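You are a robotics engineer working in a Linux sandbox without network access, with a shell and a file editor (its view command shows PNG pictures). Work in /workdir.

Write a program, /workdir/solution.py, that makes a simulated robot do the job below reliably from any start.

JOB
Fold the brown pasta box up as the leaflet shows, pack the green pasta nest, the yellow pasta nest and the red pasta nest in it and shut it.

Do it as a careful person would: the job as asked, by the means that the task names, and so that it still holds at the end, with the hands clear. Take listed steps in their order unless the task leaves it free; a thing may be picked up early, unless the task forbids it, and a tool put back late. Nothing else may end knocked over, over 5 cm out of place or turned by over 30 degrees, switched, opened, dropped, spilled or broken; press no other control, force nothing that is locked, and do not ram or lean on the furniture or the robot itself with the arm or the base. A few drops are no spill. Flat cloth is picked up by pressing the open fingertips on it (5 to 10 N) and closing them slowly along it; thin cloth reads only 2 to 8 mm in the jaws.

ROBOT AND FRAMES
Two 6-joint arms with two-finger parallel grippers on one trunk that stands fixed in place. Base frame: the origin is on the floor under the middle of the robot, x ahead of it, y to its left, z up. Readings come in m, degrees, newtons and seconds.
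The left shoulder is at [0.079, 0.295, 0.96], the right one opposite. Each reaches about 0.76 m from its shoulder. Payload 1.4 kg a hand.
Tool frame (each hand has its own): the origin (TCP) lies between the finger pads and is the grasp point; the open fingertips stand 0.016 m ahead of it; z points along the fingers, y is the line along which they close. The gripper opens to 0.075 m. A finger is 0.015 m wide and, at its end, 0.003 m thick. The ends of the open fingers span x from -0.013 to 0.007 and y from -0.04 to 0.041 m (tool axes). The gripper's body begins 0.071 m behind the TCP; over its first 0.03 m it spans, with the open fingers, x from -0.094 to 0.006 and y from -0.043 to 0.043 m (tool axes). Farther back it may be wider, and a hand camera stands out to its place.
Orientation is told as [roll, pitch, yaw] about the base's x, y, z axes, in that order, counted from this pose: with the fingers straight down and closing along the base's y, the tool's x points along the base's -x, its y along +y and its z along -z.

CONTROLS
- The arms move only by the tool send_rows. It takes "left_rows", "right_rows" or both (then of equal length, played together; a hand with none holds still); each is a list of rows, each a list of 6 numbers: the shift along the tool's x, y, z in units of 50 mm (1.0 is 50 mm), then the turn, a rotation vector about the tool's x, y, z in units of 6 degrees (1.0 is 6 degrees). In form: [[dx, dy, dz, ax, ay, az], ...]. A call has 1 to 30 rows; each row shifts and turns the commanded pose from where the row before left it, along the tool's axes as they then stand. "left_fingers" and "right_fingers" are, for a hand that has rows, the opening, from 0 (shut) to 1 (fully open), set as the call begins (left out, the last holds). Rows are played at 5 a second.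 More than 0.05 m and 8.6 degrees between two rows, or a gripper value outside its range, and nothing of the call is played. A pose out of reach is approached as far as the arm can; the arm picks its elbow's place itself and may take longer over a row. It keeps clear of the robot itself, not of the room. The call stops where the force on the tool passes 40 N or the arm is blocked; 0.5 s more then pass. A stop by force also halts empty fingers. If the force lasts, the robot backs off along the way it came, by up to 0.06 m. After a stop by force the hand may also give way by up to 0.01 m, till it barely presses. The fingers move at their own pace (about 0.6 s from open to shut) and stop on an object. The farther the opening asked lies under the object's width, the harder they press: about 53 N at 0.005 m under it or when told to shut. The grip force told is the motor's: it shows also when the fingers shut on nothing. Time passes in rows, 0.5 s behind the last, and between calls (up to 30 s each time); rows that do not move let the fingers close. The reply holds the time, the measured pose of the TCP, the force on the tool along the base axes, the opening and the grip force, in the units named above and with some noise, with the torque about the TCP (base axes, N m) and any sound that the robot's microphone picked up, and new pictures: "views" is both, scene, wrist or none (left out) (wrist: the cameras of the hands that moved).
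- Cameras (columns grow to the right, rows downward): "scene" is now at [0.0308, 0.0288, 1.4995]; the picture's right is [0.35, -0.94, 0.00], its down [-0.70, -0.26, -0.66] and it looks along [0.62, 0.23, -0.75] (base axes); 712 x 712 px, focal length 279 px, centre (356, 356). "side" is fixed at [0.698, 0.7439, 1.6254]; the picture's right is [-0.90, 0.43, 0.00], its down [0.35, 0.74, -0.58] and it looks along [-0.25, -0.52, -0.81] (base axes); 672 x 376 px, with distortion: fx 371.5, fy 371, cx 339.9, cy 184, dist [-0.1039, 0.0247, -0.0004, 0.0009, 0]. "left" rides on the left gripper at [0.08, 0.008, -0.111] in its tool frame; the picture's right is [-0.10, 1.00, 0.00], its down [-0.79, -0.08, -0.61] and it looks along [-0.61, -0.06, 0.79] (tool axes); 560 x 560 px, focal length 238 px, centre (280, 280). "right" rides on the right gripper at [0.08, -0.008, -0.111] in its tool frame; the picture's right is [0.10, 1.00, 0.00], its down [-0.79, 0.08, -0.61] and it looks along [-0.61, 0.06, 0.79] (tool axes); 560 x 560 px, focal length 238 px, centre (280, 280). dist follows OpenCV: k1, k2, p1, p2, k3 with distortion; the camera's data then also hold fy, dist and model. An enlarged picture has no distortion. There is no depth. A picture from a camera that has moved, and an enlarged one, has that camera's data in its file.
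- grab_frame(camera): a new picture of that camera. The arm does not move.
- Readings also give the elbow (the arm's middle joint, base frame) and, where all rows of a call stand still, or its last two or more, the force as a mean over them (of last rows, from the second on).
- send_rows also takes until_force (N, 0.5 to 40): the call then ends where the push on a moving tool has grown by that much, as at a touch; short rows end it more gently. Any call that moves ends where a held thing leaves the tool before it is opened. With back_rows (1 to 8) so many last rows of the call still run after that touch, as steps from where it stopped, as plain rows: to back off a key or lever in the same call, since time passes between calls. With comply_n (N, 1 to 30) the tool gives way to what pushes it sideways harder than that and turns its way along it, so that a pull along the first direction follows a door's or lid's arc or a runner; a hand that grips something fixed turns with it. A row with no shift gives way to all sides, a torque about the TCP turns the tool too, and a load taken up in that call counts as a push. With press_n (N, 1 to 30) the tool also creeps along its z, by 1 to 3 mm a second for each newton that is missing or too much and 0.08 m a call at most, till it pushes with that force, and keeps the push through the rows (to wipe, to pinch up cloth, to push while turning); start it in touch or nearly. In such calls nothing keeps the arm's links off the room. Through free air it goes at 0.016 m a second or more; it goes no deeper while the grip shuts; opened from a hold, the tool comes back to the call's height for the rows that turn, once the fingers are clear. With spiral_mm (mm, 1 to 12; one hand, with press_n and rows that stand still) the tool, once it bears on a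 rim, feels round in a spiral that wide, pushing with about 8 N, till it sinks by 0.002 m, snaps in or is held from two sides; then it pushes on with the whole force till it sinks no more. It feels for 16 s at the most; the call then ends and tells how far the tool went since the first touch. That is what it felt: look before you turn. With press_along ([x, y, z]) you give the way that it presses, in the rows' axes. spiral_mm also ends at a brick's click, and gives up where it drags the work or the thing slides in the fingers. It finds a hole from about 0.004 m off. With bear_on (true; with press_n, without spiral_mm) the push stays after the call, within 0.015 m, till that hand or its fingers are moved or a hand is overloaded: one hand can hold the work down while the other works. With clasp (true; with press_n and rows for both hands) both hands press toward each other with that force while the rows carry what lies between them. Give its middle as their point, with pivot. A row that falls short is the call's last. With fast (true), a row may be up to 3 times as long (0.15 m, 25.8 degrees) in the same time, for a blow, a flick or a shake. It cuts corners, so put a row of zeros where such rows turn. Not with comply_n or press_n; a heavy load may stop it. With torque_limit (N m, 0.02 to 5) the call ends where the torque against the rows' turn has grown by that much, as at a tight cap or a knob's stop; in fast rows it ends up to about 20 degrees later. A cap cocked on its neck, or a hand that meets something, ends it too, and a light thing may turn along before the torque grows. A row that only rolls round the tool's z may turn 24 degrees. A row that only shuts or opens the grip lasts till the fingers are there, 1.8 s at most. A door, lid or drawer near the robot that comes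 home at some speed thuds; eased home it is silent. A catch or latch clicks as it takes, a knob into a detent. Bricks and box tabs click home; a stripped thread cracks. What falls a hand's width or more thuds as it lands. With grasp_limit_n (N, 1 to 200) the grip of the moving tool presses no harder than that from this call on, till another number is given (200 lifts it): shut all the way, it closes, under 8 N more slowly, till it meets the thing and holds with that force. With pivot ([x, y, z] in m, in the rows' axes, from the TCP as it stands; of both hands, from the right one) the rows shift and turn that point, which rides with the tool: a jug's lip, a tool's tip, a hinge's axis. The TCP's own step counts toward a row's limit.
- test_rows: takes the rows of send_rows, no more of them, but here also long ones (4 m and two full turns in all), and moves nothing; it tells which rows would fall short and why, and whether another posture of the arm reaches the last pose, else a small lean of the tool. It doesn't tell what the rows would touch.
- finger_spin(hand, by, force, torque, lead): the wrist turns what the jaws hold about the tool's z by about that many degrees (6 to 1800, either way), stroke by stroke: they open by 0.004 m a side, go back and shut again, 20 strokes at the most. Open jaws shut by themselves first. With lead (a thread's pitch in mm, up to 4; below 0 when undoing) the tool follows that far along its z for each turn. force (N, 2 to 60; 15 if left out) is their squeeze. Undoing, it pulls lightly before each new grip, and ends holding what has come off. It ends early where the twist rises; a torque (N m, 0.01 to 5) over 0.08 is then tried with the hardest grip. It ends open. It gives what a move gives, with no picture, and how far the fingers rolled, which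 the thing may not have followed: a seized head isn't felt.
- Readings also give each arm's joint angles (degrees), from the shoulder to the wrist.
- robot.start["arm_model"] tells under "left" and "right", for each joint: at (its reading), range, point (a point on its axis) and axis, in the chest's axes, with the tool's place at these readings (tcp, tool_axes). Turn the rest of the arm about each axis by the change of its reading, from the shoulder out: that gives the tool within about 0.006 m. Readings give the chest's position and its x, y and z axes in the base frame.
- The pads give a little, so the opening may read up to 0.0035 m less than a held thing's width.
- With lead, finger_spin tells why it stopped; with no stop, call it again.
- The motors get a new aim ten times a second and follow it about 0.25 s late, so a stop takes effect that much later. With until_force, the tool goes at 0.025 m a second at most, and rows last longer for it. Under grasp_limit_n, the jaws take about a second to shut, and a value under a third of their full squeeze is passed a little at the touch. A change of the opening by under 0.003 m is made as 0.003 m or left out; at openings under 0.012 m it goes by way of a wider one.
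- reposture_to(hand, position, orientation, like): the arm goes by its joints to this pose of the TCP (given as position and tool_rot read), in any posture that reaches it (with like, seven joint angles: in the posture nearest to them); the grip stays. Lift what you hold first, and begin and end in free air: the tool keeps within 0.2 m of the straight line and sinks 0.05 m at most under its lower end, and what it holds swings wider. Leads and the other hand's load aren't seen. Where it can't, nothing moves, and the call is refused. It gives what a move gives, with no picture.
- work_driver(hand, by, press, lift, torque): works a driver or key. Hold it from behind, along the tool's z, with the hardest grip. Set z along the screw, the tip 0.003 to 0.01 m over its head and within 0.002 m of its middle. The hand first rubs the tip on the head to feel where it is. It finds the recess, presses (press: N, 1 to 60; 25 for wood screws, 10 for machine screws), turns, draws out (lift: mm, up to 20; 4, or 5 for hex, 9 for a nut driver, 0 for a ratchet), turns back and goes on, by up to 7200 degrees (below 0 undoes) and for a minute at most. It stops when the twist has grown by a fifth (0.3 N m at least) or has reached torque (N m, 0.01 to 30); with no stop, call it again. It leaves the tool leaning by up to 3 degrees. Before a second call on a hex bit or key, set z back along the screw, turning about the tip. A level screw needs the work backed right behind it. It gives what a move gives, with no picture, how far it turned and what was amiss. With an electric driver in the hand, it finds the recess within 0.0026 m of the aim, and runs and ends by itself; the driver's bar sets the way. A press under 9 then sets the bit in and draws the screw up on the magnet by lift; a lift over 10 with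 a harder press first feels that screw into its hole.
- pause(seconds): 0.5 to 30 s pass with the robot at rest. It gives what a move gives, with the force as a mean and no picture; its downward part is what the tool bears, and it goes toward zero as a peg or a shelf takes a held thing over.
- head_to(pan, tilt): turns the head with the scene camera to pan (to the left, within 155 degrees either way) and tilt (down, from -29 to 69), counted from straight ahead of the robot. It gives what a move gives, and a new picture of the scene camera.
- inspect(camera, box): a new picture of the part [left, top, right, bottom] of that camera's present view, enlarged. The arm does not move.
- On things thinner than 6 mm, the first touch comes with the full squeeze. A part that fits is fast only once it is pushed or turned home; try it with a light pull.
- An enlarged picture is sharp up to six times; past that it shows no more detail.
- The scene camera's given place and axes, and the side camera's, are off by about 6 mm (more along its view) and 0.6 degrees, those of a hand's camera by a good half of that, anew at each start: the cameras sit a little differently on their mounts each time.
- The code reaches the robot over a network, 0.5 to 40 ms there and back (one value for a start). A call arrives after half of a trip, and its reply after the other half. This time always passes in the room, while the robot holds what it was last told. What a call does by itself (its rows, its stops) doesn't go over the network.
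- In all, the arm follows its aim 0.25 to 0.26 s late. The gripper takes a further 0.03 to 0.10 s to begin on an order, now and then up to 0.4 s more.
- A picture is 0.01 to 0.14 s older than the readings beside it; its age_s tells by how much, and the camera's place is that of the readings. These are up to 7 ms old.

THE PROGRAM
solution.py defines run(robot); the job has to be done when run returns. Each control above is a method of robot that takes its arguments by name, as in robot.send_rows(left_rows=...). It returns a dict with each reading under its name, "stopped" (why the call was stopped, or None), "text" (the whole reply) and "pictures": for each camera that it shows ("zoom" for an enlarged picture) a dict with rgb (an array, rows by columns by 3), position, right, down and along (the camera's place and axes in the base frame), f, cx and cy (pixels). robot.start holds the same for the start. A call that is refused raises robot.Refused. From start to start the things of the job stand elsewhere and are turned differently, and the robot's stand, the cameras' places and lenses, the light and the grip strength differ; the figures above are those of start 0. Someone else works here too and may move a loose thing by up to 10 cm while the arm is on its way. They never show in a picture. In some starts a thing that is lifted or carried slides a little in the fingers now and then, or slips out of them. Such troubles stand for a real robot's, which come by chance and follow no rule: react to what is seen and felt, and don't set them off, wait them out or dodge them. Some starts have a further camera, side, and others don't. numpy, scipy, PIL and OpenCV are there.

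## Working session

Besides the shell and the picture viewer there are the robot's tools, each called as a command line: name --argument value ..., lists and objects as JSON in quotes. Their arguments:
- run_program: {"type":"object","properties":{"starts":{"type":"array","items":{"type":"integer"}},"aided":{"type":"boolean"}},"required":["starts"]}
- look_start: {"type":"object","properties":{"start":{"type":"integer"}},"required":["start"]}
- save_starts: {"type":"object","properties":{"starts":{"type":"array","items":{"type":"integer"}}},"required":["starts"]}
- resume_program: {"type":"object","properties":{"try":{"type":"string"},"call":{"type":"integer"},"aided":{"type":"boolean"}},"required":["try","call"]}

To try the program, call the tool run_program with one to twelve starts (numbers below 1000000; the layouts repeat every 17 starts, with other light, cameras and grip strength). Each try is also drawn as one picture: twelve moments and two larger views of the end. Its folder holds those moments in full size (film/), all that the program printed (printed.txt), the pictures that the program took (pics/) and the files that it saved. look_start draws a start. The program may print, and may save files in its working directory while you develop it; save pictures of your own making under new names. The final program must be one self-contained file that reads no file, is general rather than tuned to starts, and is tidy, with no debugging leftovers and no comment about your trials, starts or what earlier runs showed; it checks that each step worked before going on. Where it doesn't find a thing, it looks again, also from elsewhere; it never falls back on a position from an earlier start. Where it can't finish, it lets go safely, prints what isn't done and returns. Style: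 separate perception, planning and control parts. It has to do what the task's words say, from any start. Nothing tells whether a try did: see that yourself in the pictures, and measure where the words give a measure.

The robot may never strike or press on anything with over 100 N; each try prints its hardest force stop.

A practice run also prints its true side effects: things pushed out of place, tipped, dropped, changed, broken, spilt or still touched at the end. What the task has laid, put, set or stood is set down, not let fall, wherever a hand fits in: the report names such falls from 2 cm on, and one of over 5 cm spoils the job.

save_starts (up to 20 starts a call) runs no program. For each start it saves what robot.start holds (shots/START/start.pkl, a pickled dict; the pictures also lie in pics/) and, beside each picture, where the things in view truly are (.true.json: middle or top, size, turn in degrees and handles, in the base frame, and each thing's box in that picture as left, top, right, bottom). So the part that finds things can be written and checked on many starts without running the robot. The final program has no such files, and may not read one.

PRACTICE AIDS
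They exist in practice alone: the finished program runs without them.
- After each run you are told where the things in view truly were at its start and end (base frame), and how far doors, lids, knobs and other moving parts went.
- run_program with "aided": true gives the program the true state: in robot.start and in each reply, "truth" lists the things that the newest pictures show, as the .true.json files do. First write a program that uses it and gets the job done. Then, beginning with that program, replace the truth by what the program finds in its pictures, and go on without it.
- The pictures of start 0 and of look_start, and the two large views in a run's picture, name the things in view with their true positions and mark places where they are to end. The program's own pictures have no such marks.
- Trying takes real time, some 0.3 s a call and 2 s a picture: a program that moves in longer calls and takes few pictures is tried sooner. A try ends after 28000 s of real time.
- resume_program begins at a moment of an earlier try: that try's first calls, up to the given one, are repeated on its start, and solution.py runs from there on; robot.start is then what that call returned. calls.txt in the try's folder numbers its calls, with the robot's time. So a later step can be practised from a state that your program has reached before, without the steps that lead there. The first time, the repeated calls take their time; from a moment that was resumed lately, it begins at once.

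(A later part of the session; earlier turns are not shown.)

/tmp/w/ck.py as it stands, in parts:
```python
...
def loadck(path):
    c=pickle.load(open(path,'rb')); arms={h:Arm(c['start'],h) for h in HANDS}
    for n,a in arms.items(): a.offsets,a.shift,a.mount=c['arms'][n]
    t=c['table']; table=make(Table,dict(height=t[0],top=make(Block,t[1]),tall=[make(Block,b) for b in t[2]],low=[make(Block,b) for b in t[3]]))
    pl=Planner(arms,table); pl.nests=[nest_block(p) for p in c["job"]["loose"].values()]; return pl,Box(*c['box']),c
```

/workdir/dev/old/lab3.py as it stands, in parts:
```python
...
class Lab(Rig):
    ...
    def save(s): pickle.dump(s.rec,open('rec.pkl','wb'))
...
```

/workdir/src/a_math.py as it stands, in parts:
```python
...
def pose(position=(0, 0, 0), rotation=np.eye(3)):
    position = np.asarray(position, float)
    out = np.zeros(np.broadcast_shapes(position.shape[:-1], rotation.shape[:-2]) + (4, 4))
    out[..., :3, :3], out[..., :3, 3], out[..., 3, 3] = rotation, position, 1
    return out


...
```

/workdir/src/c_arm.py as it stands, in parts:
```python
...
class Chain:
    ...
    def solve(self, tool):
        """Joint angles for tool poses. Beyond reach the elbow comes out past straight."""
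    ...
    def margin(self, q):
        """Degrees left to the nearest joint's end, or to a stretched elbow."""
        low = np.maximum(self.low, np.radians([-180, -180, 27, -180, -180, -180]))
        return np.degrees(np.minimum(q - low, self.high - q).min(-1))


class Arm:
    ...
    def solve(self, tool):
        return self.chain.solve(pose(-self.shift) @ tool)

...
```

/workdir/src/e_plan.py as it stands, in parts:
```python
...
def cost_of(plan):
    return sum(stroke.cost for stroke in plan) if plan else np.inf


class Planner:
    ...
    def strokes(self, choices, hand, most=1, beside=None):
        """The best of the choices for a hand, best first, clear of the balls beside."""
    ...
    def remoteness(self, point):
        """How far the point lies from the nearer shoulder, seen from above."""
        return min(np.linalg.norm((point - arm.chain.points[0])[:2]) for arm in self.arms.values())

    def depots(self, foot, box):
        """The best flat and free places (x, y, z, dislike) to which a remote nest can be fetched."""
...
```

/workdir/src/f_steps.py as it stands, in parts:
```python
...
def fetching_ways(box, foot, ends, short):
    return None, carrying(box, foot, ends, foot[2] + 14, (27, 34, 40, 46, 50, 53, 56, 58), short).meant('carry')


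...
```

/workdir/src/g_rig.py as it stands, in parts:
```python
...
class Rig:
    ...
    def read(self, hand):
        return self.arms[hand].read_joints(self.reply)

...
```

```bash
cd /workdir; cat src/e_plan.py
```

```text
# ======================================================================================
# Planning: ways for the hands
# ======================================================================================

LEAD_IN = 13.0


def spread(count, most):
    return np.unique(np.linspace(0, count - 1, most).round().astype(int))


class Stroke:
    """One of the choices for one arm: its tool poses, and the force that a spot of the hand exerts at each."""

    def __init__(self, arm, choices, index, cost):
        self.arm, self.hand, self.cost = arm, arm.hand, cost
        self.tools, self.spot, self.forces = choices.tools[index], choices.spots[index], choices.forces[index]
        self.gap, self.boxes, self.entry = choices.gap, choices.boxes, choices.entry
        self.manner, self.after = choices.manner, choices.after
        self.joints, self.points = arm.solve(self.tools), place(self.tools, self.spot)

    def aims(self, load=1.0, shift=(0, 0, 0), extra=(0, 0, 0)):
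        return self.arm.aim(self.arm.solve(pose(shift) @ self.tools), self.forces * load + extra, self.spot)

    def outline(self):
        """Balls round the arm and the hand, both where they are and where the motors aim."""
        some, outset = spread(len(self.tools), 5), self.arm.solve(pose(LEAD_IN * self.entry) @ self.tools[0])
        joints, aims = np.vstack([outset, self.joints[some]]), np.vstack([self.arm.aim(outset), self.aims()[some]])
        balls = np.vstack([*self.arm.outline(joints, self.gap), *self.arm.told_outline(aims, self.gap)])
        return balls[np.unique((balls / 14).round(), axis=0, return_index=True)[1]]


class Choices:
    """Many ways to do the same thing: tools (m, n, 4, 4), spots (m, 3), forces (m, n, 3), dislike (m).

    The box is in the given shapes along the way, the fingers may touch the named panels, and they come in from entry.
    """

    def __init__(self, tools, spots, forces, gap, dislike, boxes, touched, entry):
        self.tools, self.gap, self.boxes, self.touched, self.entry = tools, gap, boxes, touched, entry
        self.spots = np.broadcast_to(spots, (len(tools), 3))
        self.forces = np.broadcast_to(forces, tools.shape[:2] + (3,))
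        self.dislike = np.broadcast_to(dislike, len(tools))
        self.manner, self.after, self.joints = 'hold', {}, {}

    def meant(self, manner, after=()):
        """Notes in what manner the stroke is to be made, and the angles that it should leave behind."""
        self.manner, self.after = manner, dict(after)
        return self

    def against(self, stroke):
        """The same holds, disliked by the moment with which the stroke would turn the box about them."""
        levers = stroke.points - (self.tools[:, -1, :3, 3] + rotate(self.tools[:, -1, :3, :3], self.spots))[:, None]
        holds = copy.copy(self)
        holds.dislike = self.dislike + shortfall(-np.abs(np.cross(levers, stroke.forces)[..., 2]).max(1), -1000, -250)
        return holds


def shortfall(have, least, ample):
    """Nothing where there is ample room, 1 at the least that will do, and endless below that."""
    return np.where(have < least, np.inf, np.maximum((ample - have) / (ample - least), 0) ** 2)


def cost_of(plan):
    return sum(stroke.cost for stroke in plan) if plan else np.inf


class Planner:
    """Picks, from the ways to do a thing, those that the arms reach with room to spare.

    After failures it is less strict about which is best, so that it does not pick the same one again.
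    """

    def __init__(self, arms, table):
        self.arms, self.table, self.nests, self.failures = arms, table, [], 0

    @property
    def low(self):
        return self.table.low + self.nests

    def room(self, arm, q, gap):
        """How near the arm comes to the platform or a tall thing, and all but its fingers to the table."""
        balls = arm.outline(q, gap)
        palm = carry(arm.tool(q), PALM)
        return np.minimum(clearance(balls, [PLATFORM] + self.table.tall), (palm[..., 2] - palm[..., 3]).min(-1) - self.table.height + 10)

    def box_room(self, tools, gap, box, touched=()):
        """How near the hand comes to the box and low things, but for its fingers and the panels that they are to touch."""
        reach = tools[..., :3, 3].reshape(-1, 3)
        blocks = {name: block for name, block in [*box.blocks().items(), *enumerate(self.low)]
                  if name == 'base' or block.distance(reach).min() < 200}
        fingers = carry(tools, hand_balls(gap)[:-len(PALM)])
        room = [clearance(fingers, [block]) + (14 if name in touched else 0) for name, block in blocks.items()]
        return np.minimum(np.min(room, 0), clearance(carry(tools, PALM), blocks.values()) - 3)

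    def strokes(self, choices, hand, most=1, beside=None):
        """The best of the choices for a hand, best first, clear of the balls beside."""
        arm, gap = self.arms[hand], choices.gap
        some = spread(choices.tools.shape[1], 7)
        if hand not in choices.joints:
            choices.joints[hand] = arm.solve(np.hstack([pose(LEAD_IN * choices.entry) @ choices.tools[:, :1], choices.tools[:, some]]))
        q, forces = choices.joints[hand], np.insert(choices.forces[:, some], 0, 0, 1)
        cost = choices.dislike + shortfall(arm.chain.margin(q).min(1), 4, 16)
        cost += min(self.failures, 3) * np.random.default_rng(self.failures).random(len(cost))
        cost[np.abs(np.diff(q, axis=1)).max((1, 2), initial=0) > 2] = np.inf
        order = np.argsort(cost)[:np.isfinite(cost).sum()]
        if beside is not None and len(order):
            order = order[apart(carry(choices.tools[order, -1], rough_hand(gap)), beside) > 10]
        found, size = [], 170 // len(some)
        for first in range(0, len(order), size):
            batch = order[first:first + size]
            limit = sorted(found)[most - 1][0] if len(found) >= most else np.inf
            if cost[batch[0]] >= limit:
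                break
            aims = arm.aim(q[batch], forces[batch], choices.spots[batch][:, None])
            told = arm.told_outline(aims, gap)
            room = np.minimum(self.room(arm, q[batch], gap), clearance(told, [PLATFORM]))
            total = cost[batch] + shortfall(arm.chain.margin(aims).min(1), 1, 6) + shortfall(room.min(1), 12, 30)
            if beside is not None:
                total += shortfall(np.minimum(apart(arm.outline(q[batch], gap), beside), apart(told, beside) - 2).min(1), 10, 32)
            for step in some:
                left = total < limit
                if left.any():
                    room = self.box_room(choices.tools[batch[left], step], gap, choices.boxes[step], choices.touched)
                    total[left] += shortfall(room, 1.5, 7) / 2
            found += [(c, i) for c, i in zip(total, batch) if c < limit]
        return [Stroke(arm, choices, i, c) for c, i in sorted(found)[:most]]

    def single(self, choices, hands=HANDS, beside=None):
        return min((s for hand in hands for s in self.strokes(choices, hand, 1, beside)), key=lambda s: s.cost, default=None)

    def pair(self, holds, works):
        """The best strokes for one hand to hold while the other does the works, one after the other.

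        Where no plain hold leaves room for all of them, the later ones are left to another plan.
        """
        best, plan = np.inf, None
        options = {hand: [] for hand in HANDS}
        for hand, work in itertools.product(HANDS, works):
            options[hand].append(all(options[hand]) and self.strokes(work, hand, 24))
        tries = [(len(works), rank) for rank in (0, 5, 13, 23)] + [(1, rank) for rank in (0, 1, 2, 4, 7, 11, 16) if len(works) > 1]
        for (count, rank), hand in itertools.product(tries, HANDS):
            if not all(options[hand][:count]) or rank >= max(map(len, options[hand][:count])):
                continue
            chosen = [strokes[min(rank, len(strokes) - 1)] for strokes in options[hand][:count]]
            if cost_of(chosen) >= best - 0.3 - (count < len(works)):
                continue
            if hold := self.single(holds.against(chosen[0]), [other(hand)], np.vstack([stroke.outline() for stroke in chosen])):
                chosen += itertools.takewhile(bool, (self.single(work, [hand], hold.outline()) for work in works[count:]))
                if len(chosen) < len(works):
                    hold.cost += 1.5 if holds.manner == 'hold' else np.inf
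                if cost_of([hold] + chosen) < best:
                    best, plan = cost_of([hold] + chosen), [hold] + chosen
        return plan

    def plan(self, box, ways):
        """The best strokes for the ways: a hold and some works for the other hand, or one work alone."""
        holds, *works = ways(box)
        if holds is not None:
            return self.pair(holds, works)
        stroke = self.single(works[0])
        return stroke and [stroke]

    def standing_room(self, box, frames):
        """How much room the box would have at each of the frames, to the table's edge and to the things on it."""
        things = [block for block in self.low + self.table.tall + [PLATFORM] if block.distance(box.frame[:3, 3] + 9 * Z) > 50]
        rim = place(inverse(box.frame), box.rim())
        overhang = np.select([np.arange(len(rim)) < len(PANELS['base'].rim), rim[:, 2] < 12], [-25, 5], np.inf)
        points = place(frames, rim)
        return np.min([(overhang - self.table.top.distance(points)).min(-1), *(block.distance(points).min(-1) for block in things)], 0)

    def placing(self, box, ways, good, steps=(40, 40, 15)):
        """The plan for the ways at the best place for the box, and a stroke that brings it toward there if it stands elsewhere.

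        No place is taken to be better than one with a plan of good cost. If none will do, it looks in finer steps.
        """
        plan, move = self.plan(box, ways), None
        if (best := cost_of(plan)) < good + 0.7:
            return plan, move
        places = np.transpose(grid(range(-7, 8), range(-7, 8), range(-9, 10) if handles(box) else [0])) * steps
        frames = pose(places * [1, 1, 0]) @ box.frame @ pose(rotation=turn(Z, places[:, 2]))
        least = min(self.standing_room(box, box.frame), 12) - 1
        free = self.standing_room(box, frames) > least
        places, frames = places[free], frames[free]
        pairs = KDTree(places / steps).query_pairs(1.1, np.inf, output_type='ndarray').T
        lengths = np.linalg.norm((places[pairs[0]] - places[pairs[1]]) / (200, 200, 60), axis=1)
        start = np.abs(places).sum(1).argmin()
        efforts, before = dijkstra(csr_matrix((lengths, pairs), (len(places),) * 2), False, start, True)
        shapes = [box] + [choices.boxes[-1] for choices in ways(box) if choices]
        for goal in np.argsort(efforts)[1:]:
            if efforts[goal] + 0.7 + good >= best:
                break
            there = min(self.standing_room(shape, frames[goal]) for shape in shapes) > 12 and self.plan(box.at(frames[goal]), ways)
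            if efforts[goal] + 0.7 + cost_of(there) < best:
                path = [goal]
                while before[path[-1]] != start:
                    path.append(before[path[-1]])
                if toward := self.move(box, frames[path], least - 4):
                    best, plan, move = efforts[goal] + 0.7 + cost_of(there), there, toward
        return (plan, move) if plan or steps[0] < 40 else self.placing(box, ways, good, (17, 17, 7))

    def move(self, box, frames, least):
        """A stroke that takes the box straight to one of the frames, of which the first are the most welcome."""
        best, found = np.inf, None
        for rank, frame in enumerate(frames):
            passed = np.array([between(box.frame, frame, share) for share in np.linspace(0, 1, 13)])
            if min(rank, 1) + rank / 4 < best and self.standing_room(box, passed).min() > least:
                for stroke in filter(None, map(self.single, moving_ways([box.at(each) for each in passed[::2]]))):
                    if min(rank, 1) + rank / 4 + stroke.cost < best:
                        best, found = min(rank, 1) + rank / 4 + stroke.cost, stroke
        return found

    def remoteness(self, point):
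        """How far the point lies from the nearer shoulder, seen from above."""
        return min(np.linalg.norm((point - arm.chain.points[0])[:2]) for arm in self.arms.values())

    def depots(self, foot, box):
        """The best flat and free places (x, y, z, dislike) to which a remote nest can be fetched."""
        found = []
        for ahead, aside in zip(*grid(*[range(-180, 181, 20)] * 2)):
            point = foot + (ahead, aside, 0)
            point[2] = self.table.floor(point)
            floors = {self.table.floor(point + 34 * way) for way in (X, Y, -X, -Y, unit(X + Y), unit(X - Y), unit(Y - X), -unit(X + Y))}
            things = self.table.tall + self.nests + list(box.blocks().values())
            if len(floors) == 1 and self.table.top.distance(point) < -50 and min(thing.distance(point + 12 * Z) for thing in things) > 55:
                found.append((*point, max(self.remoteness(point) - 560, 0) / 40 + np.hypot(ahead, aside) / 200))
        return sorted(found, key=lambda end: end[3])[:12:2]

    def lookouts(self, hand, box, count, beside):
        """Postures, as unlike each other as can be, from which the hand's camera sees much of the flat blank."""
        arm, random = self.arms[hand], np.random.default_rng(1)
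        lean, heading, spin = random.uniform((0, -130, -180), (42, 130, 180), (3000, 3)).T
        tips = place(box.frame, random.uniform((-170, -220, 65), (170, 320, 110), (3000, 3)))
        tools = held_at(tips, turn(Z, heading) @ turn(Y, -lean) @ turn(Z, spin) @ DOWN, TIP * Z)
        seen = place(inverse(tools @ arm.camera), box.rim())
        inside = (np.abs(seen[..., :2] + [0, 0.3] * seen[..., 2:]) < [0.95, 0.65] * seen[..., 2:]).all(-1)
        q = arm.solve(tools)
        q = q[(inside.mean(1) > 0.5) & (arm.chain.margin(q) > 10)]
        q = q[(self.room(arm, q, FULL_GAP) > 50) & (apart(arm.outline(q, FULL_GAP), beside) > 50)]
        if len(q) < count:
            raise Trouble(f'the {hand} hand cannot look at the box')
        chosen = [np.argmin(np.linalg.norm(q - q.mean(0), axis=1))]
        while len(chosen) < count:
            chosen.append(np.argmax(cdist(q / q.std(0), q[chosen] / q.std(0)).min(1)))
        return q[chosen][np.argsort(q[chosen, 5])]

    def route(self, hand, start, goal, gap, box, beside, wide=18):
        """Joint angles that lead from start to goal, clear of everything and of the balls beside."""
        arm = self.arms[hand]

        def room(q):
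            tools = arm.tool(q)
            fingers = carry(tools, hand_balls(gap))
            both = np.concatenate([arm.outline(q, gap), arm.told_outline(arm.aim(q), gap)], -2)
            card = np.minimum(self.box_room(tools, gap, box), (fingers[..., 2] - fingers[..., 3]).min(-1) - self.table.height)
            return np.array([card, self.room(arm, q, gap) - 6, apart(both, beside) - 8, clearance(both, [PLATFORM]) - 8, 4 * arm.chain.margin(q)])

        def clear(a, b):
            count = int(np.abs(b - a).max() / 0.04) + 3
            q = np.linspace(a, b, count)
            tips = place(arm.tool(q), (0, 0, TIP))
            need = np.min([least + wide / 60 * np.linalg.norm(tips - end, axis=1) for end, least in ends], 0)
            return np.all(room(q) >= np.minimum(need, wide))

        def raised(q, by):
            return arm.solve(pose(by) @ arm.tool(q))

        if room(goal[None])[1:].min() < -4:
            return None
        ends = [(place(arm.tool(q), (0, 0, TIP)), np.minimum(room(q[None]), 6) - 2) for q in (start, goal)]
        if clear(start, goal):
            return np.array([start, goal])
        random = np.random.default_rng(0)
        trees = [[[start]], [[goal]]]
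        for attempt in range(120):
            side = attempt % 2
            stem = trees[side][-1 if attempt < 8 else random.integers(len(trees[side]))]
            if attempt < 6:
                q = raised(stem[-1], 40 * Z)
            elif attempt < 8:
                q = np.r_[stem[-1][0], arm.REST[1:]]
            elif random.random() < 0.5:
                q = raised(stem[-1], random.normal(0, 35, 3) + 40 * Z - 30 * arm.tool(stem[-1])[:3, 2])
            else:
                q = stem[-1] + random.uniform(0.2, 1) * (arm.REST - stem[-1]) * (random.random(6) < 0.7)
            if clear(stem[-1], q):
                trees[side].append(stem + [q])
                for branch in sorted(trees[1 - side], key=lambda b: len(b) + np.abs(b[-1] - q).max())[:5]:
                    if clear(q, branch[-1]):
                        way = stem + [q] + branch[::-1]
                        return np.array(way[::-1] if side else way)
        return self.route(hand, start, goal, gap, box, beside, wide / 2) if wide > 5 else None


def other(hand):
    return HANDS[1 - HANDS.index(hand)]


# ======================================================================================
# Planning: ways to hold and fold card
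# ======================================================================================

CORNERS = np.array([(x, y, TIP) for x in (6, -4) for y in (2.5, -2.5)])
KNUCKLES = np.array([(x, y, -12.0) for x in (6, -34) for y in (7, -7)])
DOWN = np.diag([-1.0, 1, -1])


def grid(*values):
    """Each combination of the values, as one array for each."""
    return [np.array(column, float) for column in zip(*itertools.product(*values))]


def slanted(ahead, lean, tilt, spin):
    """Tool rotations with the fingers down, leant toward ahead, tilted across it and spun from it."""
    across = np.cross(ahead, Z)
    return turn(across, lean) @ turn(ahead, tilt) @ turn(Z, spin) @ pointing(-Z, ahead)


def foremost(rotations, ways):
    """The corner of the shut fingertips that leads in a direction."""
    return CORNERS[np.argmax(rotate(np.swapaxes(rotations, -1, -2), ways) @ CORNERS.T, 1)]


def pressing(boxes, name, points, force):
    """Ways to hold the box still, with the shut fingertips on a panel that lies flat: points (x, y, dislike)."""
    index, lean, heading, spin = grid(range(len(points)), (5, 17, 29, 40), range(-120, 121, 30), range(-135, 136, 45))
    points = np.array(points, float)[index.astype(int)]
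    rotations = turn(Z, heading) @ turn(Y, -lean) @ turn(Z, spin) @ DOWN
    spots = foremost(rotations, -Z)
    frames = np.array([box.panel(name) for box in boxes])
    tips = place(frames, np.c_[points[:, :2], np.full(len(points), CARD * (frames[-1, 2, 2] > 0))])
    tools = held_at(np.swapaxes(tips, 0, 1), rotations[:, None], spots[:, None])
    lying = [name for name in PANELS if boxes[-1].panel(name)[2, 2] > 0.97]
    return Choices(tools, spots, force, 0, points[:, 2] + (lean / 55) ** 2, boxes, [name] + lying, Z)


def pushing(boxes, name, points, depths, lifts, inward, leans, touched):
    """Ways to fold with the shut fingers against a panel's edge, at points (x, y, dislike) of it.

    The fingertips reach past the edge by depths, and push with lifts across the panel and with inward along it.
    Where they can't reach past it, only a finger's flat face finds a hold, with its whole end on the table.
    """
    panel = PANELS[name]
    frames = np.array([box.panel(name) for box in boxes])
    outward, across = rotate(frames[:, :3, :3], panel.outward), frames[:, :3, 2]
    ahead = unit(np.cross(rotate(frames[0, :3, :3], panel.axis), Z))
    tilts, spins = (range(-36, 37, 12), (-90, -60, -20, 20, 60, 90)) if np.any(depths) else ([0], (-90, 90))
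    index, lean, tilt, spin = grid(range(len(points)), list(leans), tilts, spins)
    points = np.array(points, float)[index.astype(int)]
    rotations = slanted(ahead, lean, tilt, spin)
    leant = turn(np.cross(ahead, Z), lean)
    spots = foremost(rotations, rotate(leant, ahead - 0.05 * Z))
    fingers = rotate(leant, -Z)[:, None]
    past = np.where(dot(fingers, across)[..., None] < 0, fingers, -outward) * np.reshape(depths, (-1, 1))
    edges = np.swapaxes(place(frames, np.c_[points[:, :2], np.zeros(len(points))]), 0, 1)
    forces = across * np.reshape(lifts, (-1, 1)) - outward * np.reshape(inward, (-1, 1))
    raised = rotate(rotations, spots - foremost(rotations, -Z))[:, 2]
    dislike = points[:, 2] + np.array([leans[value] for value in lean]) + (tilt / 50) ** 2 + 0.3 * cosd(spin)
    dislike[raised > max(0.7, np.min(depths) / 2)] = np.inf
    return Choices(held_at(edges + past, rotations[:, None], spots[:, None]), spots, forces, 0, dislike, boxes, touched, -ahead)


def sweeping(boxes, name, point, height, forces, slack):
    """Ways to turn an upright panel, with the shut fingertips low on its outer face.

    Higher up, the fingers may stand out toward the panel by the slack of each step at the most.
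    """
    frames = np.array([box.panel(name) for box in boxes])
    across = unit(frames[:, :3, 2] * [1, 1, 0])
    turned = np.degrees(np.unwrap(np.arctan2(across[:, 1], across[:, 0])))
    lean, heading, spin, follow = grid((4, 14, 24), range(-180, 180, 40), range(-180, 180, 20), (0, 0.5, 1))
    spins = spin[:, None] + follow[:, None] * (turned - turned[0])
    rotations = (turn(Z, heading) @ turn(Y, -lean))[:, None] @ turn(Z, spins) @ DOWN
    middle = CORNERS.mean(0)
    ways = rotate(np.swapaxes(rotations, -1, -2), across)
    low = (ways @ (CORNERS - middle).T).max(-1)
    high = (ways @ (KNUCKLES - middle).T).max(-1)
    tips = place(frames, (*point, 0)) - across * np.maximum(low, high)[..., None]
    tips[..., 2] = boxes[0].frame[2, 3] + height + 5 * sind(lean)[:, None]
    dislike = (lean / 45) ** 2 + follow / 8 + shortfall(1 - ((high - low) / slack).max(1), 0, 1)
    forces = across * np.reshape(forces, (-1, 1))
    return Choices(held_at(tips, rotations, middle), middle, forces, 0, dislike, boxes, [name], -across[0])


def rolling(boxes, path, forces, gap, touched):
    """Ways for the leading fingertip of the open hand to follow a path of points, with the fingers upright."""
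    across, ahead = boxes[0].frame[:3, :2].T
    along, tilt, spin = grid((-20, 0, 20), range(-36, 37, 9), (-90, 90))
    rotations = slanted(ahead, 0 * tilt, tilt, spin)
    spots = foremost(rotations, -Z)
    spots[:, 1] = np.sign(rotations[:, :, 1] @ ahead) * (gap / 2 + 1.25)
    tips = path + along[:, None, None] * across
    return Choices(held_at(tips, rotations[:, None], spots[:, None]), spots, forces, gap, (tilt / 45) ** 2 + np.abs(along) / 100,
                   boxes, touched, -ahead)


def pinching(boxes, name, thickness, gap, forces=(0, 0, 0)):
    """Ways to hold a panel by its faces, with the fingers over its edge. The forces act at its foot."""
    panel = PANELS[name]
    along, tilt, flip = grid((-30, 0, 30), range(-45, 46, 9), (1, -1))
    fingers = rotate(turn(Z, tilt), -panel.outward)
    points = panel.crease + 38 * panel.outward + along[:, None] * panel.axis + (thickness - CARD) / 2 * Z
    grips = pose(points, pointing(fingers, flip[:, None] * np.cross(fingers, Z)))
    tools = np.array([box.panel(name) for box in boxes]) @ grips[:, None]
    return Choices(tools, 42 * Z, forces, gap, (tilt / 50) ** 2 + np.abs(along) / 150, boxes, family(name), Z)


def lugging(boxes, name, thickness):
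    """Ways to hold a standing wall upright, and bring the box along by it."""
    choices = pinching([box.folded({name: 90}) for box in boxes], name, thickness, 44)
    return choices.meant('lug', {name: max(boxes[0].angles[name], 78)})


def tracing(boxes, path, leans, forces, way, touched, alongs=(0,), extras=None, spins=(-90, -70, 70, 90)):
    """Ways for a fingertip to follow a path (y, z) in the box's frame, with the fingers leant toward way * y."""
    frame, extras = boxes[0].frame, extras or {0: 0}
    ahead = frame[:3, 1] * way
    along, extra, tilt, spin = grid(alongs, list(extras), range(-36, 37, 12), spins)
    rotations = slanted(ahead, extra[:, None] + np.array(leans, float), tilt[:, None], spin[:, None])
    spots = foremost(rotations[:, len(path) // 2], ahead - 0.3 * Z)
    tips = place(frame, np.insert(np.array(path, float), 0, 0, 1)) + along[:, None, None] * frame[:3, 0]
    tools = held_at(tips, rotations, spots[:, None])
    tools[..., 2, 3] += np.maximum(0, frame[2, 3] + 2 - place(tools, CORNERS)[..., 2].min(-1))
    dislike = np.abs(along) / 100 + np.array([extras[value] for value in extra]) + (tilt / 50) ** 2 + 0.3 * cosd(spin)
    forces = np.insert(np.array(forces, float), 0, 0, 1) @ frame[:3, :3].T
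    return Choices(tools, spots, forces, 0, dislike, boxes, touched, -ahead)


def carrying(box, start, ends, lift, leans, short=0):
    """Ways to bring a nest, level, from its foot at start to one of the ends (x, y, z, dislike).

    It is lifted to a height on the way, and may be gripped short of its middle. Steeply leant fingers grip higher up.
    """
    index, lean, heading, veer = grid(range(len(ends)), leans, range(-104, 105, 8), range(-60, 61, 20))
    ends, shares = np.array(ends, float)[index.astype(int)], np.array([0, 0, 1 / 4, 2 / 4, 3 / 4, 1, 1])
    feet = start + shares[:, None] * (ends[:, None, :3] - start)
    feet[:, 1:-1, 2] = lift
    yawed = turn(Z, heading[:, None] + veer[:, None] * shares)
    grips = feet - short * yawed[..., 0] + np.interp(lean, (0, 45, 56), (10, 13, 20))[:, None, None] * Z
    spot = np.array([0, 0, 12.0])
    tools = held_at(grips, yawed @ turn(Y, -lean)[:, None] @ DOWN, spot)
    dislike = ends[:, 3] + (lean / 50) ** 2 + np.abs(veer) / 200
    return Choices(tools, spot, np.zeros(3), 2 * NEST_RADIUS + 9, dislike, [box] * len(shares), ['base'], Z)
```

View /workdir/runs/070_start15/film.png

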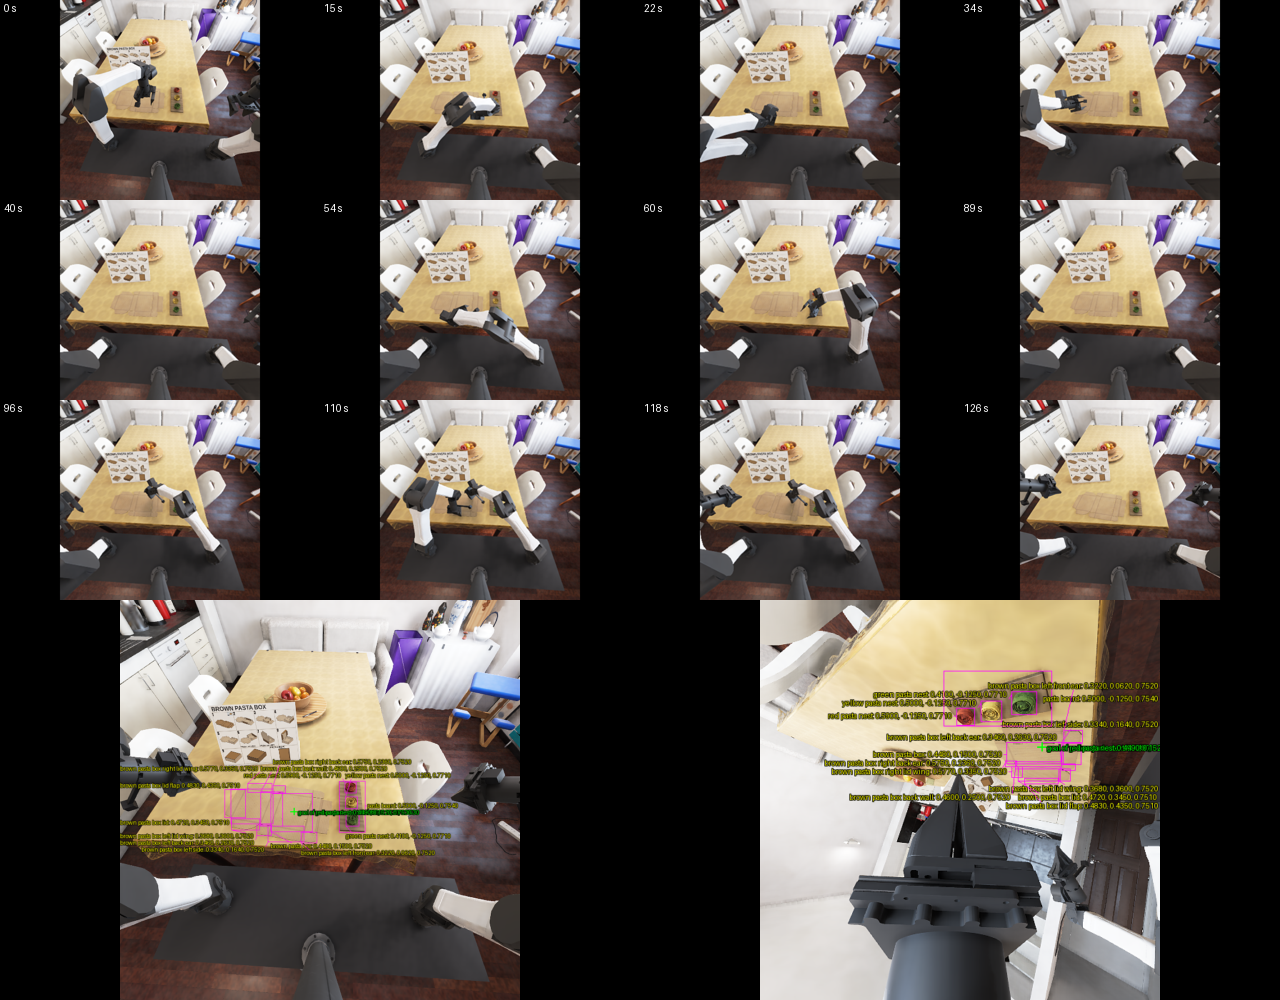

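```bash
cd /workdir; cat dev/ck.py; cat src/b_shapes.py | sed -n 1,177p
```

```text
import os,glob,pickle,sys
os.chdir('/tmp/w')
for f in sorted(glob.glob('/workdir/src/[a-y]_*.py'))+['/workdir/dev/harness.py']: exec(compile(open(f).read(),f,'exec'))
def V(*a): return np.array(a,float)
def loadck(path):
    c=pickle.load(open(path,'rb')); arms={h:Arm(c['start'],h) for h in HANDS}
    for n,a in arms.items(): a.offsets,a.shift,a.mount=c['arms'][n]
    t=c['table']; table=make(Table,dict(height=t[0],top=make(Block,t[1]),tall=[make(Block,b) for b in t[2]],low=[make(Block,b) for b in t[3]]))
    pl=Planner(arms,table); pl.nests=[nest_block(p) for p in c["job"]["loose"].values()]; return pl,Box(*c['box']),c


# ======================================================================================
# Model of the box
# ======================================================================================
# The box's frame has its origin under the middle of the base, +y toward the lid and +z up.

CARD = 2.6
WALL = 48.0
NEST_RADIUS, NEST_HEIGHT, BOARD = 27.0, 24.0, 9.0


class Block:
    """A convex outline (anticlockwise), drawn out from one height to another, at a pose."""

    def __init__(self, frame, outline, low, high):
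        self.frame, self.outline, self.low, self.high = frame, np.array(outline, float), low, high
        along = unit(np.roll(self.outline, -1, 0) - self.outline)
        self.normals = along[:, ::-1] * [1, -1]

    def distance(self, points):
        local = (points - self.frame[:3, 3]) @ self.frame[:3, :3]
        across = (local[..., :2] @ self.normals.T - dot(self.outline, self.normals)).max(-1)
        upward = np.maximum(self.low - local[..., 2], local[..., 2] - self.high)
        return np.hypot(np.maximum(across, 0), np.maximum(upward, 0)) + np.minimum(np.maximum(across, upward), 0)

    def hides(self, eye, points):
        """Which of the points the block hides from the eye."""
        eye = place(inverse(self.frame), eye)
        rays = place(inverse(self.frame), points) - eye
        normals = np.vstack([np.c_[self.normals, np.zeros(len(self.normals))], Z, -Z])
        room = np.r_[dot(self.outline, self.normals), self.high, -self.low] - normals @ eye
        rate = rays @ normals.T
        share = room / np.where(np.abs(rate) < 1e-9, 1e-9, rate)
        enter = np.where(rate < 0, share, 0).max(1)
        return np.maximum(enter, 0) < np.minimum(np.where(rate >= 0, share, 1).min(1), 1)


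def rectangle(left, right, near, far):
    return [(left, near), (right, near), (right, far), (left, far)]


class Panel:
    """A panel of the flat blank: what it hangs on, its crease, the way it sticks out and its outline."""

    def __init__(self, parent, crease, outward, outline):
        self.parent, self.outline = parent, np.array(outline, float)
        self.crease, self.outward = np.array([*crease, CARD / 2]), np.array([*outward, 0.0])
        self.axis = np.cross(self.outward, Z)
        self.length = ((self.outline - crease) @ outward).max()
        self.rim = np.vstack([np.linspace((*a, 0), (*b, 0), int(np.linalg.norm(b - a) / 40) + 1, endpoint=False)
                              for a, b in zip(self.outline, np.roll(self.outline, -1, 0))])

    def mirrored(self):
        flip = np.array([-1, 1])
        return Panel(self.parent.replace('right', 'left'), self.crease[:2] * flip, self.outward[:2] * flip,
                     self.outline[::-1] * flip)


def _panels():
    right = {
        'right side': Panel('base', (91.5, 0), (1, 0), rectangle(91.5, 139.5, -73.6, 73.6)),
        'right front ear': Panel('right side', (116, -73.2), (0, -1), [
            (94.5, -73.2), (94.5, -133.5), (127.5, -133.5), (137.5, -113.5), (137.5, -73.2)]),
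        'right back ear': Panel('right side', (116, 73.2), (0, 1), [
            (94.5, 73.2), (137.5, 73.2), (137.5, 109.6), (127.5, 129.6), (94.5, 129.6)]),
        'right wing': Panel('lid', (87, 211), (1, 0), [
            (87, 131.5), (97, 136), (103, 140), (115, 156), (126.3, 176), (126.3, 247.5), (87, 262)])}
    return {
        'base': Panel(None, (0, 0), (0, 1), rectangle(-91.5, 91.5, -76.5, 76.5)),
        'front wall': Panel('base', (0, -76.5), (0, -1), rectangle(-92.3, 92.3, -124.5, -76.5)),
        'wall top': Panel('front wall', (0, -124.5), (0, -1), rectangle(-88.3, 88.3, -131.1, -124.5)),
        'inner wall': Panel('wall top', (0, -131.1), (0, -1), [(-85.6, -178), (85.6, -178), (88.3, -131.1), (-88.3, -131.1)]),
        'back wall': Panel('base', (0, 76.5), (0, 1), rectangle(-91.5, 91.5, 76.5, 124.7)),
        'lid': Panel('back wall', (0, 124.7), (0, 1), rectangle(-87, 87, 124.7, 267.7)),
        'flap': Panel('lid', (0, 267.7), (0, 1), [(-81.4, 267.7), (81.4, 267.7), (69.7, 308.5), (-69.7, 308.5)]),
        **right, **{name.replace('right', 'left'): panel.mirrored() for name, panel in right.items()}}


PANELS = _panels()


class Box:
    """Where the box is, how far each of its creases is folded, and where on its base which nests stand."""

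    def __init__(self, frame, angles=None, nests=None):
        self.frame, self.nests = frame, nests or {}
        self.angles = {name: 0.0 for name in PANELS} | (angles or {})

    def folded(self, angles):
        return Box(self.frame, self.angles | angles, self.nests)

    def at(self, frame):
        return Box(frame, self.angles, self.nests)

    def holding(self, nests):
        return Box(self.frame, self.angles, nests)

    def panel(self, name):
        """What carries a panel's points from the flat blank to their place in the room."""
        panel = PANELS[name]
        if panel.parent is None:
            return self.frame
        return self.panel(panel.parent) @ swing(panel.crease, panel.axis, self.angles[name])

    def blocks(self):
        return ({name: Block(self.panel(name), panel.outline, 0, CARD) for name, panel in PANELS.items()}
                | {colour: nest_block(place(self.frame, (*spot, CARD))) for colour, spot in self.nests.items()})

    def rim(self, names=PANELS):
        """Points along the edges of the panels."""
        return np.vstack([place(self.panel(name), PANELS[name].rim) for name in names])


def nest_block(foot):
    angles = np.arange(0, 360, 45)
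    return Block(pose(foot), (NEST_RADIUS + 2) * np.c_[cosd(angles), sind(angles)], 0, NEST_HEIGHT)


# ======================================================================================
# Shape of the robot
# ======================================================================================

PLATFORM = Block(np.eye(4), rectangle(-72, 160, -415, 415), 820, 900)
TIP = 16.0
FULL_GAP = 75.0


def _balls(first, last, count, radius):
    return np.c_[np.linspace(first, last, count), np.full(count, radius)]


def _finger():
    """Balls (x, y, z, radius) that fill a finger whose pad lies at y = 0."""
    rows = []
    for z in (14.7, 11, 7, 2, -4, -10, -17, -24, -32, -40, -48):
        radius = np.interp(z, [-45, -8, 16], [11, 2.8, 1.25])
        back = np.interp(z, [-42, -34, -22, 7, 16], [-94, -65, -45, -13, -4])
        count = int((6 - back - 2 * radius) / max(5, 1.6 * radius)) + 2
        rows.append(_balls((back + radius, radius, z), (6 - radius, radius, z), count, radius))
    return np.vstack(rows)


FINGER = _finger()
PALM = np.vstack([_balls((x, -29, -70), (x, 29, -70), 4, 15) for x in np.linspace(-80, -8, 5)]
                 + [_balls((-44, 0, -105), (-44, 0, -150), 3, 34), _balls((0, 0, -115), (60, 0, -115), 5, 9),
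                    [(82, 0, -113, 16)]])


def hand_balls(gap):
    """Balls that fill the gripper, in the tool's frame."""
    finger = FINGER + [0, gap / 2, 0, 0]
    return np.vstack([finger, finger * [1, -1, 1, 1], PALM])


def rough_hand(gap):
    """A few balls round the gripper, in the tool's frame."""
    half = np.array([(0, 2, 8, 9), (-9, 3, -8, 15), (-17, 6, -32, 23), (-58, 9, -48, 24)]) + [0, gap / 2, 0, 0]
    half = np.vstack([half, (-70, 20, -70, 30), (-18, 20, -70, 30)])
    return np.vstack([half, half * [1, -1, 1, 1], (-44, 0, -108, 35), (-44, 0, -145, 35), (15, 0, -115, 14), (45, 0, -115, 14),
                      (82, 0, -113, 22)])


def carry(frames, balls):
    centres = place(frames, balls[:, :3])
    return np.concatenate([centres, np.broadcast_to(balls[:, 3:], centres.shape[:-1] + (1,))], -1)


def clearance(balls, blocks):
    """The least distance from the balls (..., n, 4) to any of the blocks."""
    return np.min([(block.distance(balls[..., :3]) - balls[..., 3]).min(-1) for block in blocks], 0)


def apart(a, b):
    """The least distance from the balls a (..., n, 4) to the balls b (k, 4)."""
    distances = cdist(a[..., :3].reshape(-1, 3), b[:, :3]) - b[:, 3]
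    return (distances.min(1).reshape(a.shape[:-1]) - a[..., 3]).min(-1)
```

```bash
cd /workdir; grep -n -A22 '== 15' runs/070_start7/log.txt | cut -c1-200; grep -A12 '== 15' runs/070_start13/log.txt | cut -c1-200;  grep -A12 '== 15' runs/070_start10/log.txt | cut -c1-200; grep -B3 -A3 'out of reach' runs/070_start6/log.txt | cut -c1-200
```

```text
367:== 15 packing the red nest t=1084
368-  PLAN carry:r1.9 z(66,-45,-60)x(-5,3,-8)
369-     carry
370-    nest off [ 4.  -1.  16.8]
371-     . 490 r -24,-231,28 F2,-1,-1 R13 g75 || 
372-     . 491 r -18,-237,35 F-3,2,1 R5 || 
373-     . 492 r -22,-234,30 F-2,1,2 R3 g75 || 
374-  MISHAP the fingers have missed the nest
375-  withdraw
376-     . 493 r -43,-220,67 F-2,1,3 R5 g75 || 
377-  LOOK #497 t=1108 q=0.39 l3/0.35 r13/0.41 @518,113,58 err 0.2,0.7,0.0 [] cpu 3: L=90 R=89 lf=90 rf=89 lb=96 rb=89 F=89 T=79 I=100 B=43 D=8 P=50 lw=92 rw=94 stale L lf rf F T I
378-  NESTS #499 red 704,-30,758 err -0,0,0; yellow -1,39 err -1,1,-0; green -50,-17 err -2,-1,-0;
379-  PLAN carry:r2.2 z(66,-45,-60)x(-5,3,-8)
380-     carry
381-    nest off [ 7.  -4.  16.8]
382-     . 502 r -23,-235,30 F4,-3,-3 R2 g75 || 
383-     . 503 r -24,-234,24 F-1,1,2 R1 g50 || 
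384-     . 504 r -193,-224,36 F-6,5,10 R6 g50 || 
385-     . 505 r -197,-222,23 F-0,0,1 R3 g50 || 
386-     . 506 r -197,-223,23 F1,-1,-1 R4 g62 || 
387-     . 507 r -195,-223,67 F-6,4,6 R2 g62 || 
388-  LOOK #511 t=1132 q=0.39 l3/0.35 r14/0.42 @518,113,58 err 0.2,0.7,-0.0 [] cpu 3: L=90 R=89 lf=90 rf=89 lb=96 rb=89 F=89 T=79 I=101 B=43 D=8 P=50 lw=92 rw=94 stale L lf rf F T I
389-  NESTS #513 red 604,-168,758 err -1,0,0; yellow -1,39 err -1,1,-0; green -50,-17 err -2,-1,-0;
== 15 packing the red nest t=1047
  PLAN carry:l3.0 z(60,-60,-53)x(-4,4,-8)
     carry
    nest off [-19.    0.   16.8]
     . 474 l 61,-220,29 F3,-4,-1 R10 g75 || @481,128,52
     . 475 l 62,-221,27 F1,-2,0 R4 g49 || @480,129,52
     . 476 l -75,-170,42 F1,-2,1 R8 g49 || @475,129,49
     . 477 l -76,-167,28 F2,-3,-1 R2 g49 || 
     . 478 l -77,-167,25 F2,-2,-1 R4 g63 || 
     . 479 l -75,-168,70 F0,-1,1 R9 g63 || 
  LOOK #483 t=1073 q=0.37 l2/0.35 r6/0.39 @474,128,50 err -1.0,0.5,0.3 [] cpu 3: L=89 R=89 lf=89 rf=89 lb=90 rb=90 F=88 T=80 I=100 B=41 D=7 P=54 lw=94 rw=94 stale lf rf F T I
  NESTS #485 red 554,-29,756 err -1,-1,0; yellow 3,34 err -1,-1,-0; green 44,-26 err -2,-2,-0;
  PLAN carry:r0.3 z(43,-14,-89)x(-8,3,-5)
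== 15 packing the red nest t=1063
  PLAN carry:r1.6 z(60,-48,-64)x(-5,4,-8)
     carry
    nest off [ 0.  -6.  16.8]
     . 477 r -83,-307,28 F3,-2,-3 R9 g75 || 
     . 478 r -83,-308,27 F1,-1,-1 R1 g49 || 
     . 479 r -187,-231,35 F-3,3,5 R7 g49 || 
     . 480 r -183,-235,29 F-2,2,-0 R7 g49 || 
     . 481 r -184,-232,26 F-0,1,-1 R2 g63 || 
     . 482 r -187,-231,67 F-3,3,4 R3 g63 || 
  LOOK #486 t=1087 q=0.37 l5/0.24 r11/0.40 @522,108,55 err -0.3,-0.1,0.2 [] cpu 2: L=90 R=89 lf=89 rf=89 lb=91 rb=92 F=89 T=78 I=101 B=43 D=7 P=50 lw=94 rw=91 stale L lf rf F T I
  NESTS #488 red 604,-172,757 err -2,0,0; green -49,-15 err -2,1,-0; yellow -3,40 err -1,1,-0;
  PLAN lug:l0.2 z(0,-0,-100)x(-0,10,0) 482,68 55
     nudge
     . 341 l 36,317,-0 F-1,1,-9 R11 || 
     . 342 l 35,310,-1 F-1,-9,-3 R9 || 
   !! right hand out of reach, approached as far as the arm can: row 4 (row 4: the arm would meet the robot's body; short by 0
     . 343 l 36,306,-2 F0,0,0 R14 | r -11,163,-9 F0,0,0 R27 || 
  MISHAP a pose is out of reach
  withdraw
     . 344 l 44,273,47 F-0,13,7 R3 || P=11
   !! right hand out of reach, approached as far as the arm can: row 1 (row 1: the arm would meet the robot's body; short by 0
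     . 345 r -10,164,-6 F0,0,0 R21 || 
  resync ['-9.4,-3.3,5.6,-1.7,-9.6,-4.8', '14.2,8.3,-22.9,10.1,14.5,8.6'] > ['-0.2,0.1,0.0,0.3,-0.7,-0.8', '0.1,0.0,-0.1,0.2,0.4,0.4'] set() 1.9s
  LOOK #355 t=754 q=0.41 l3/0.06 r1/0.13 l2/0.38 r4/0.41 @484,127,47 err -0.1,-0.7,0.1 [] cpu 10: L=89 R=89 lf=86 rf=92 lb=92 rb=98 F=89 T=78 I=101 P=11 stale lf rf F T I
```

```bash
cd /workdir; mkdir -p /tmp/w; cat > /tmp/a1.py <<'P'
exec(open('/workdir/dev/ck.py').read())
pl,box,c=loadck('/workdir/runs/070_start16/ck/466.pkl')
foot=c['job']['loose']['red']; pl.nests=[]
print(foot,pl.remoteness(foot),[ (b.frame[:3,3],b.outline,b.high) for b in pl.table.low], pl.table.height)
ends=pl.depots(foot,box); print(np.array(ends))
for h,arm in pl.arms.items():
    print(h,arm.chain.points[:3],np.degrees(arm.chain.low),np.degrees(arm.chain.high),np.degrees(arm.offsets),arm.shift)
    for short in (0,5,9,13):
        ch=fetching_ways(box,foot,ends,short)[1]
        q=arm.solve(np.hstack([pose(13*Z)@ch.tools[:,:1],ch.tools]))
        m=arm.chain.margin(q).min(1); lean=np.degrees(np.arccos(-ch.tools[:,0,2,2])).round()
        print(' short',short,[(l,round(m[lean==l].max(),1),round(np.degrees(q[lean==l][m[lean==l].argmax(),:,2].min()),1)) for l in np.unique(lean)][3:], cost_of(pl.strokes(ch,h)))
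P
python /tmp/a1.py
```

```text
[721.3   9.6 755.9] 722.2878912708549 [(array([  0. ,   0. , 746.9]), array([[ 801.,   20.],
       [ 726.,   86.],
       [ 711.,   86.],
       [ 534., -106.],
       [ 525., -133.],
       [ 531., -151.],
       [ 564., -181.],
       [ 624., -202.],
       [ 795.,   -7.]]), 9.0)] 746.9471207050648
[[ 581.3  -90.4  755.9    0.9]
 [ 581.3 -130.4  755.9    1. ]
 [ 561.3 -130.4  755.9    1.1]
 [ 601.3 -170.4  755.9    1.1]
 [ 601.3 -110.4  755.9    1.2]
 [ 601.3  -70.4  755.9    1.4]]
left [[  59.9  299.9  919. ]
 [  77.2  289.8  959.9]
 [ 133.8  257.  1215.7]] [-148.  -88.    2.  -88.    2. -118.] [173. 118. 175.  88. 178. 118.] [-0.9 -0.9  0.9 -0.9  0.2 -1.6] [ 0.6 -1.8 -2.7]
 short 0 [(np.float64(46.0), np.float64(-61.1), np.float64(-34.1)), (np.float64(50.0), np.float64(-40.7), np.float64(-13.7)), (np.float64(53.0), np.float64(-26.6), np.float64(0.4)), (np.float64(56.0), np.float64(-13.5), np.float64(13.5)), (np.float64(58.0), np.float64(4.1), np.float64(31.1))] inf
 short 5 [(np.float64(46.0), np.float64(-54.0), np.float64(-27.0)), (np.float64(50.0), np.float64(-33.9), np.float64(-6.9)), (np.float64(53.0), np.float64(-19.9), np.float64(7.1)), (np.float64(56.0), np.float64(2.4), np.float64(29.4)), (np.float64(58.0), np.float64(10.3), np.float64(37.3))] inf
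 short 9 [(np.float64(46.0), np.float64(-48.4), np.float64(-21.4)), (np.float64(50.0), np.float64(-28.4), np.float64(-1.4)), (np.float64(53.0), np.float64(-14.5), np.float64(12.5)), (np.float64(56.0), np.float64(8.0), np.float64(35.0)), (np.float64(58.0), np.float64(14.4), np.float64(41.4))] inf
 short 13 [(np.float64(46.0), np.float64(-42.9), np.float64(-15.9)), (np.float64(50.0), np.float64(-23.0), np.float64(4.0)), (np.float64(53.0), np.float64(-0.8), np.float64(26.2)), (np.float64(56.0), np.float64(12.3), np.float64(39.3)), (np.float64(58.0), np.float64(17.9), np.float64(44.9))] inf
right [[  59.9 -300.1  919. ]
 [  77.5 -309.6  959.9]
 [  99.3 -321.3 1222.7]] [-148.  -88.    2.  -88.    2. -118.] [173. 118. 175.  88. 178. 118.] [ 1.8  0.1  0.2 -3.5  3.   1.1] [-1.9  0.7 -0.6]
 short 0 [(np.float64(46.0), np.float64(-70.5), np.float64(-43.5)), (np.float64(50.0), np.float64(-55.8), np.float64(-28.8)), (np.float64(53.0), np.float64(-41.4), np.float64(-14.4)), (np.float64(56.0), np.float64(-28.1), np.float64(-1.1)), (np.float64(58.0), np.float64(-20.0), np.float64(7.0))] inf
 short 5 [(np.float64(46.0), np.float64(-69.3), np.float64(-42.3)), (np.float64(50.0), np.float64(-48.8), np.float64(-21.8)), (np.float64(53.0), np.float64(-34.5), np.float64(-7.5)), (np.float64(56.0), np.float64(-21.3), np.float64(5.7)), (np.float64(58.0), np.float64(-13.3), np.float64(13.7))] inf
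 short 9 [(np.float64(46.0), np.float64(-63.6), np.float64(-36.6)), (np.float64(50.0), np.float64(-43.2), np.float64(-16.2)), (np.float64(53.0), np.float64(-29.1), np.float64(-2.1)), (np.float64(56.0), np.float64(-16.0), np.float64(11.0)), (np.float64(58.0), np.float64(1.0), np.float64(28.0))] inf
 short 13 [(np.float64(46.0), np.float64(-57.9), np.float64(-30.9)), (np.float64(50.0), np.float64(-37.7), np.float64(-10.7)), (np.float64(53.0), np.float64(-23.6), np.float64(3.4)), (np.float64(56.0), np.float64(-3.2), np.float64(23.8)), (np.float64(58.0), np.float64(6.9), np.float64(33.9))] inf
```

```bash
cd /workdir; ls runs/070_start7/pics | tail -32 | head -20 | tr '\n' ' '; sed -n '486,503p' runs/070_start7/calls.txt | cut -c1-100; cat dev/grid.py
```

```text
577_zoom.json 577_zoom.png 579_right.json 579_right.png 588_zoom.json 588_zoom.png 589_zoom.json 589_zoom.png 590_zoom.json 590_zoom.png 591_zoom.json 591_zoom.png 592_zoom.json 592_zoom.png 594_zoom.json 594_zoom.png 601_zoom.json 601_zoom.png 602_zoom.json 602_zoom.png 486 1086.4 s inspect
487 1086.6 s inspect
488 1092.0 s send_rows
489 1092.0 s grab_frame
490 1093.9 s send_rows
491 1100.8 s send_rows
492 1102.3 s send_rows
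493 1103.9 s send_rows
494 1108.0 s send_rows
495 1108.0 s inspect
496 1109.2 s inspect
497 1110.0 s inspect
498 1110.8 s inspect
499 1111.0 s inspect
500 1116.1 s send_rows
501 1116.1 s grab_frame
502 1117.8 s send_rows
503 1121.8 s send_rows
import sys,glob
from PIL import Image, ImageDraw
# usage: grid.py out cols size files...
out,cols,size=sys.argv[1],int(sys.argv[2]),int(sys.argv[3]); fs=sys.argv[4:]
rows=(len(fs)+cols-1)//cols
ims=[Image.open(f).convert('RGB') for f in fs]
h=max(int(size*im.height/im.width) for im in ims)
g=Image.new('RGB',(cols*size,rows*h))
for i,(f,im) in enumerate(zip(fs,ims)):
    im=im.resize((size,int(size*im.height/im.width)),Image.LANCZOS); ImageDraw.Draw(im).text((4,4),f.split('/')[-1][:-4],fill=(255,0,0))
    g.paste(im,((i%cols)*size,(i//cols)*h))
g.save(out)
```

```bash
cd /workdir; ls runs/070_start7/pics/*right.png | tail -8; python - <<'P'
from PIL import Image
import glob
fs=sorted(glob.glob('/workdir/runs/070_start7/pics/*_right.png'))
f=[x for x in fs if 495<int(x.split('/')[-1][:3])<560]; print(f)
ims=[Image.open(x) for x in f[:3]]
g=Image.new('RGB',(1500,500))
for i,im in enumerate(ims): g.paste(im.crop((150,150,410,410)).resize((500,500),Image.LANCZOS),(i*500,0))
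g.save('/tmp/g.png')
P
```

```text
runs/070_start7/pics/043_right.png
runs/070_start7/pics/045_right.png
runs/070_start7/pics/513_right.png
runs/070_start7/pics/527_right.png
runs/070_start7/pics/541_right.png
runs/070_start7/pics/553_right.png
runs/070_start7/pics/579_right.png
runs/070_start7/pics/617_right.png
['/workdir/runs/070_start7/pics/513_right.png', '/workdir/runs/070_start7/pics/527_right.png', '/workdir/runs/070_start7/pics/541_right.png', '/workdir/runs/070_start7/pics/553_right.png']
```

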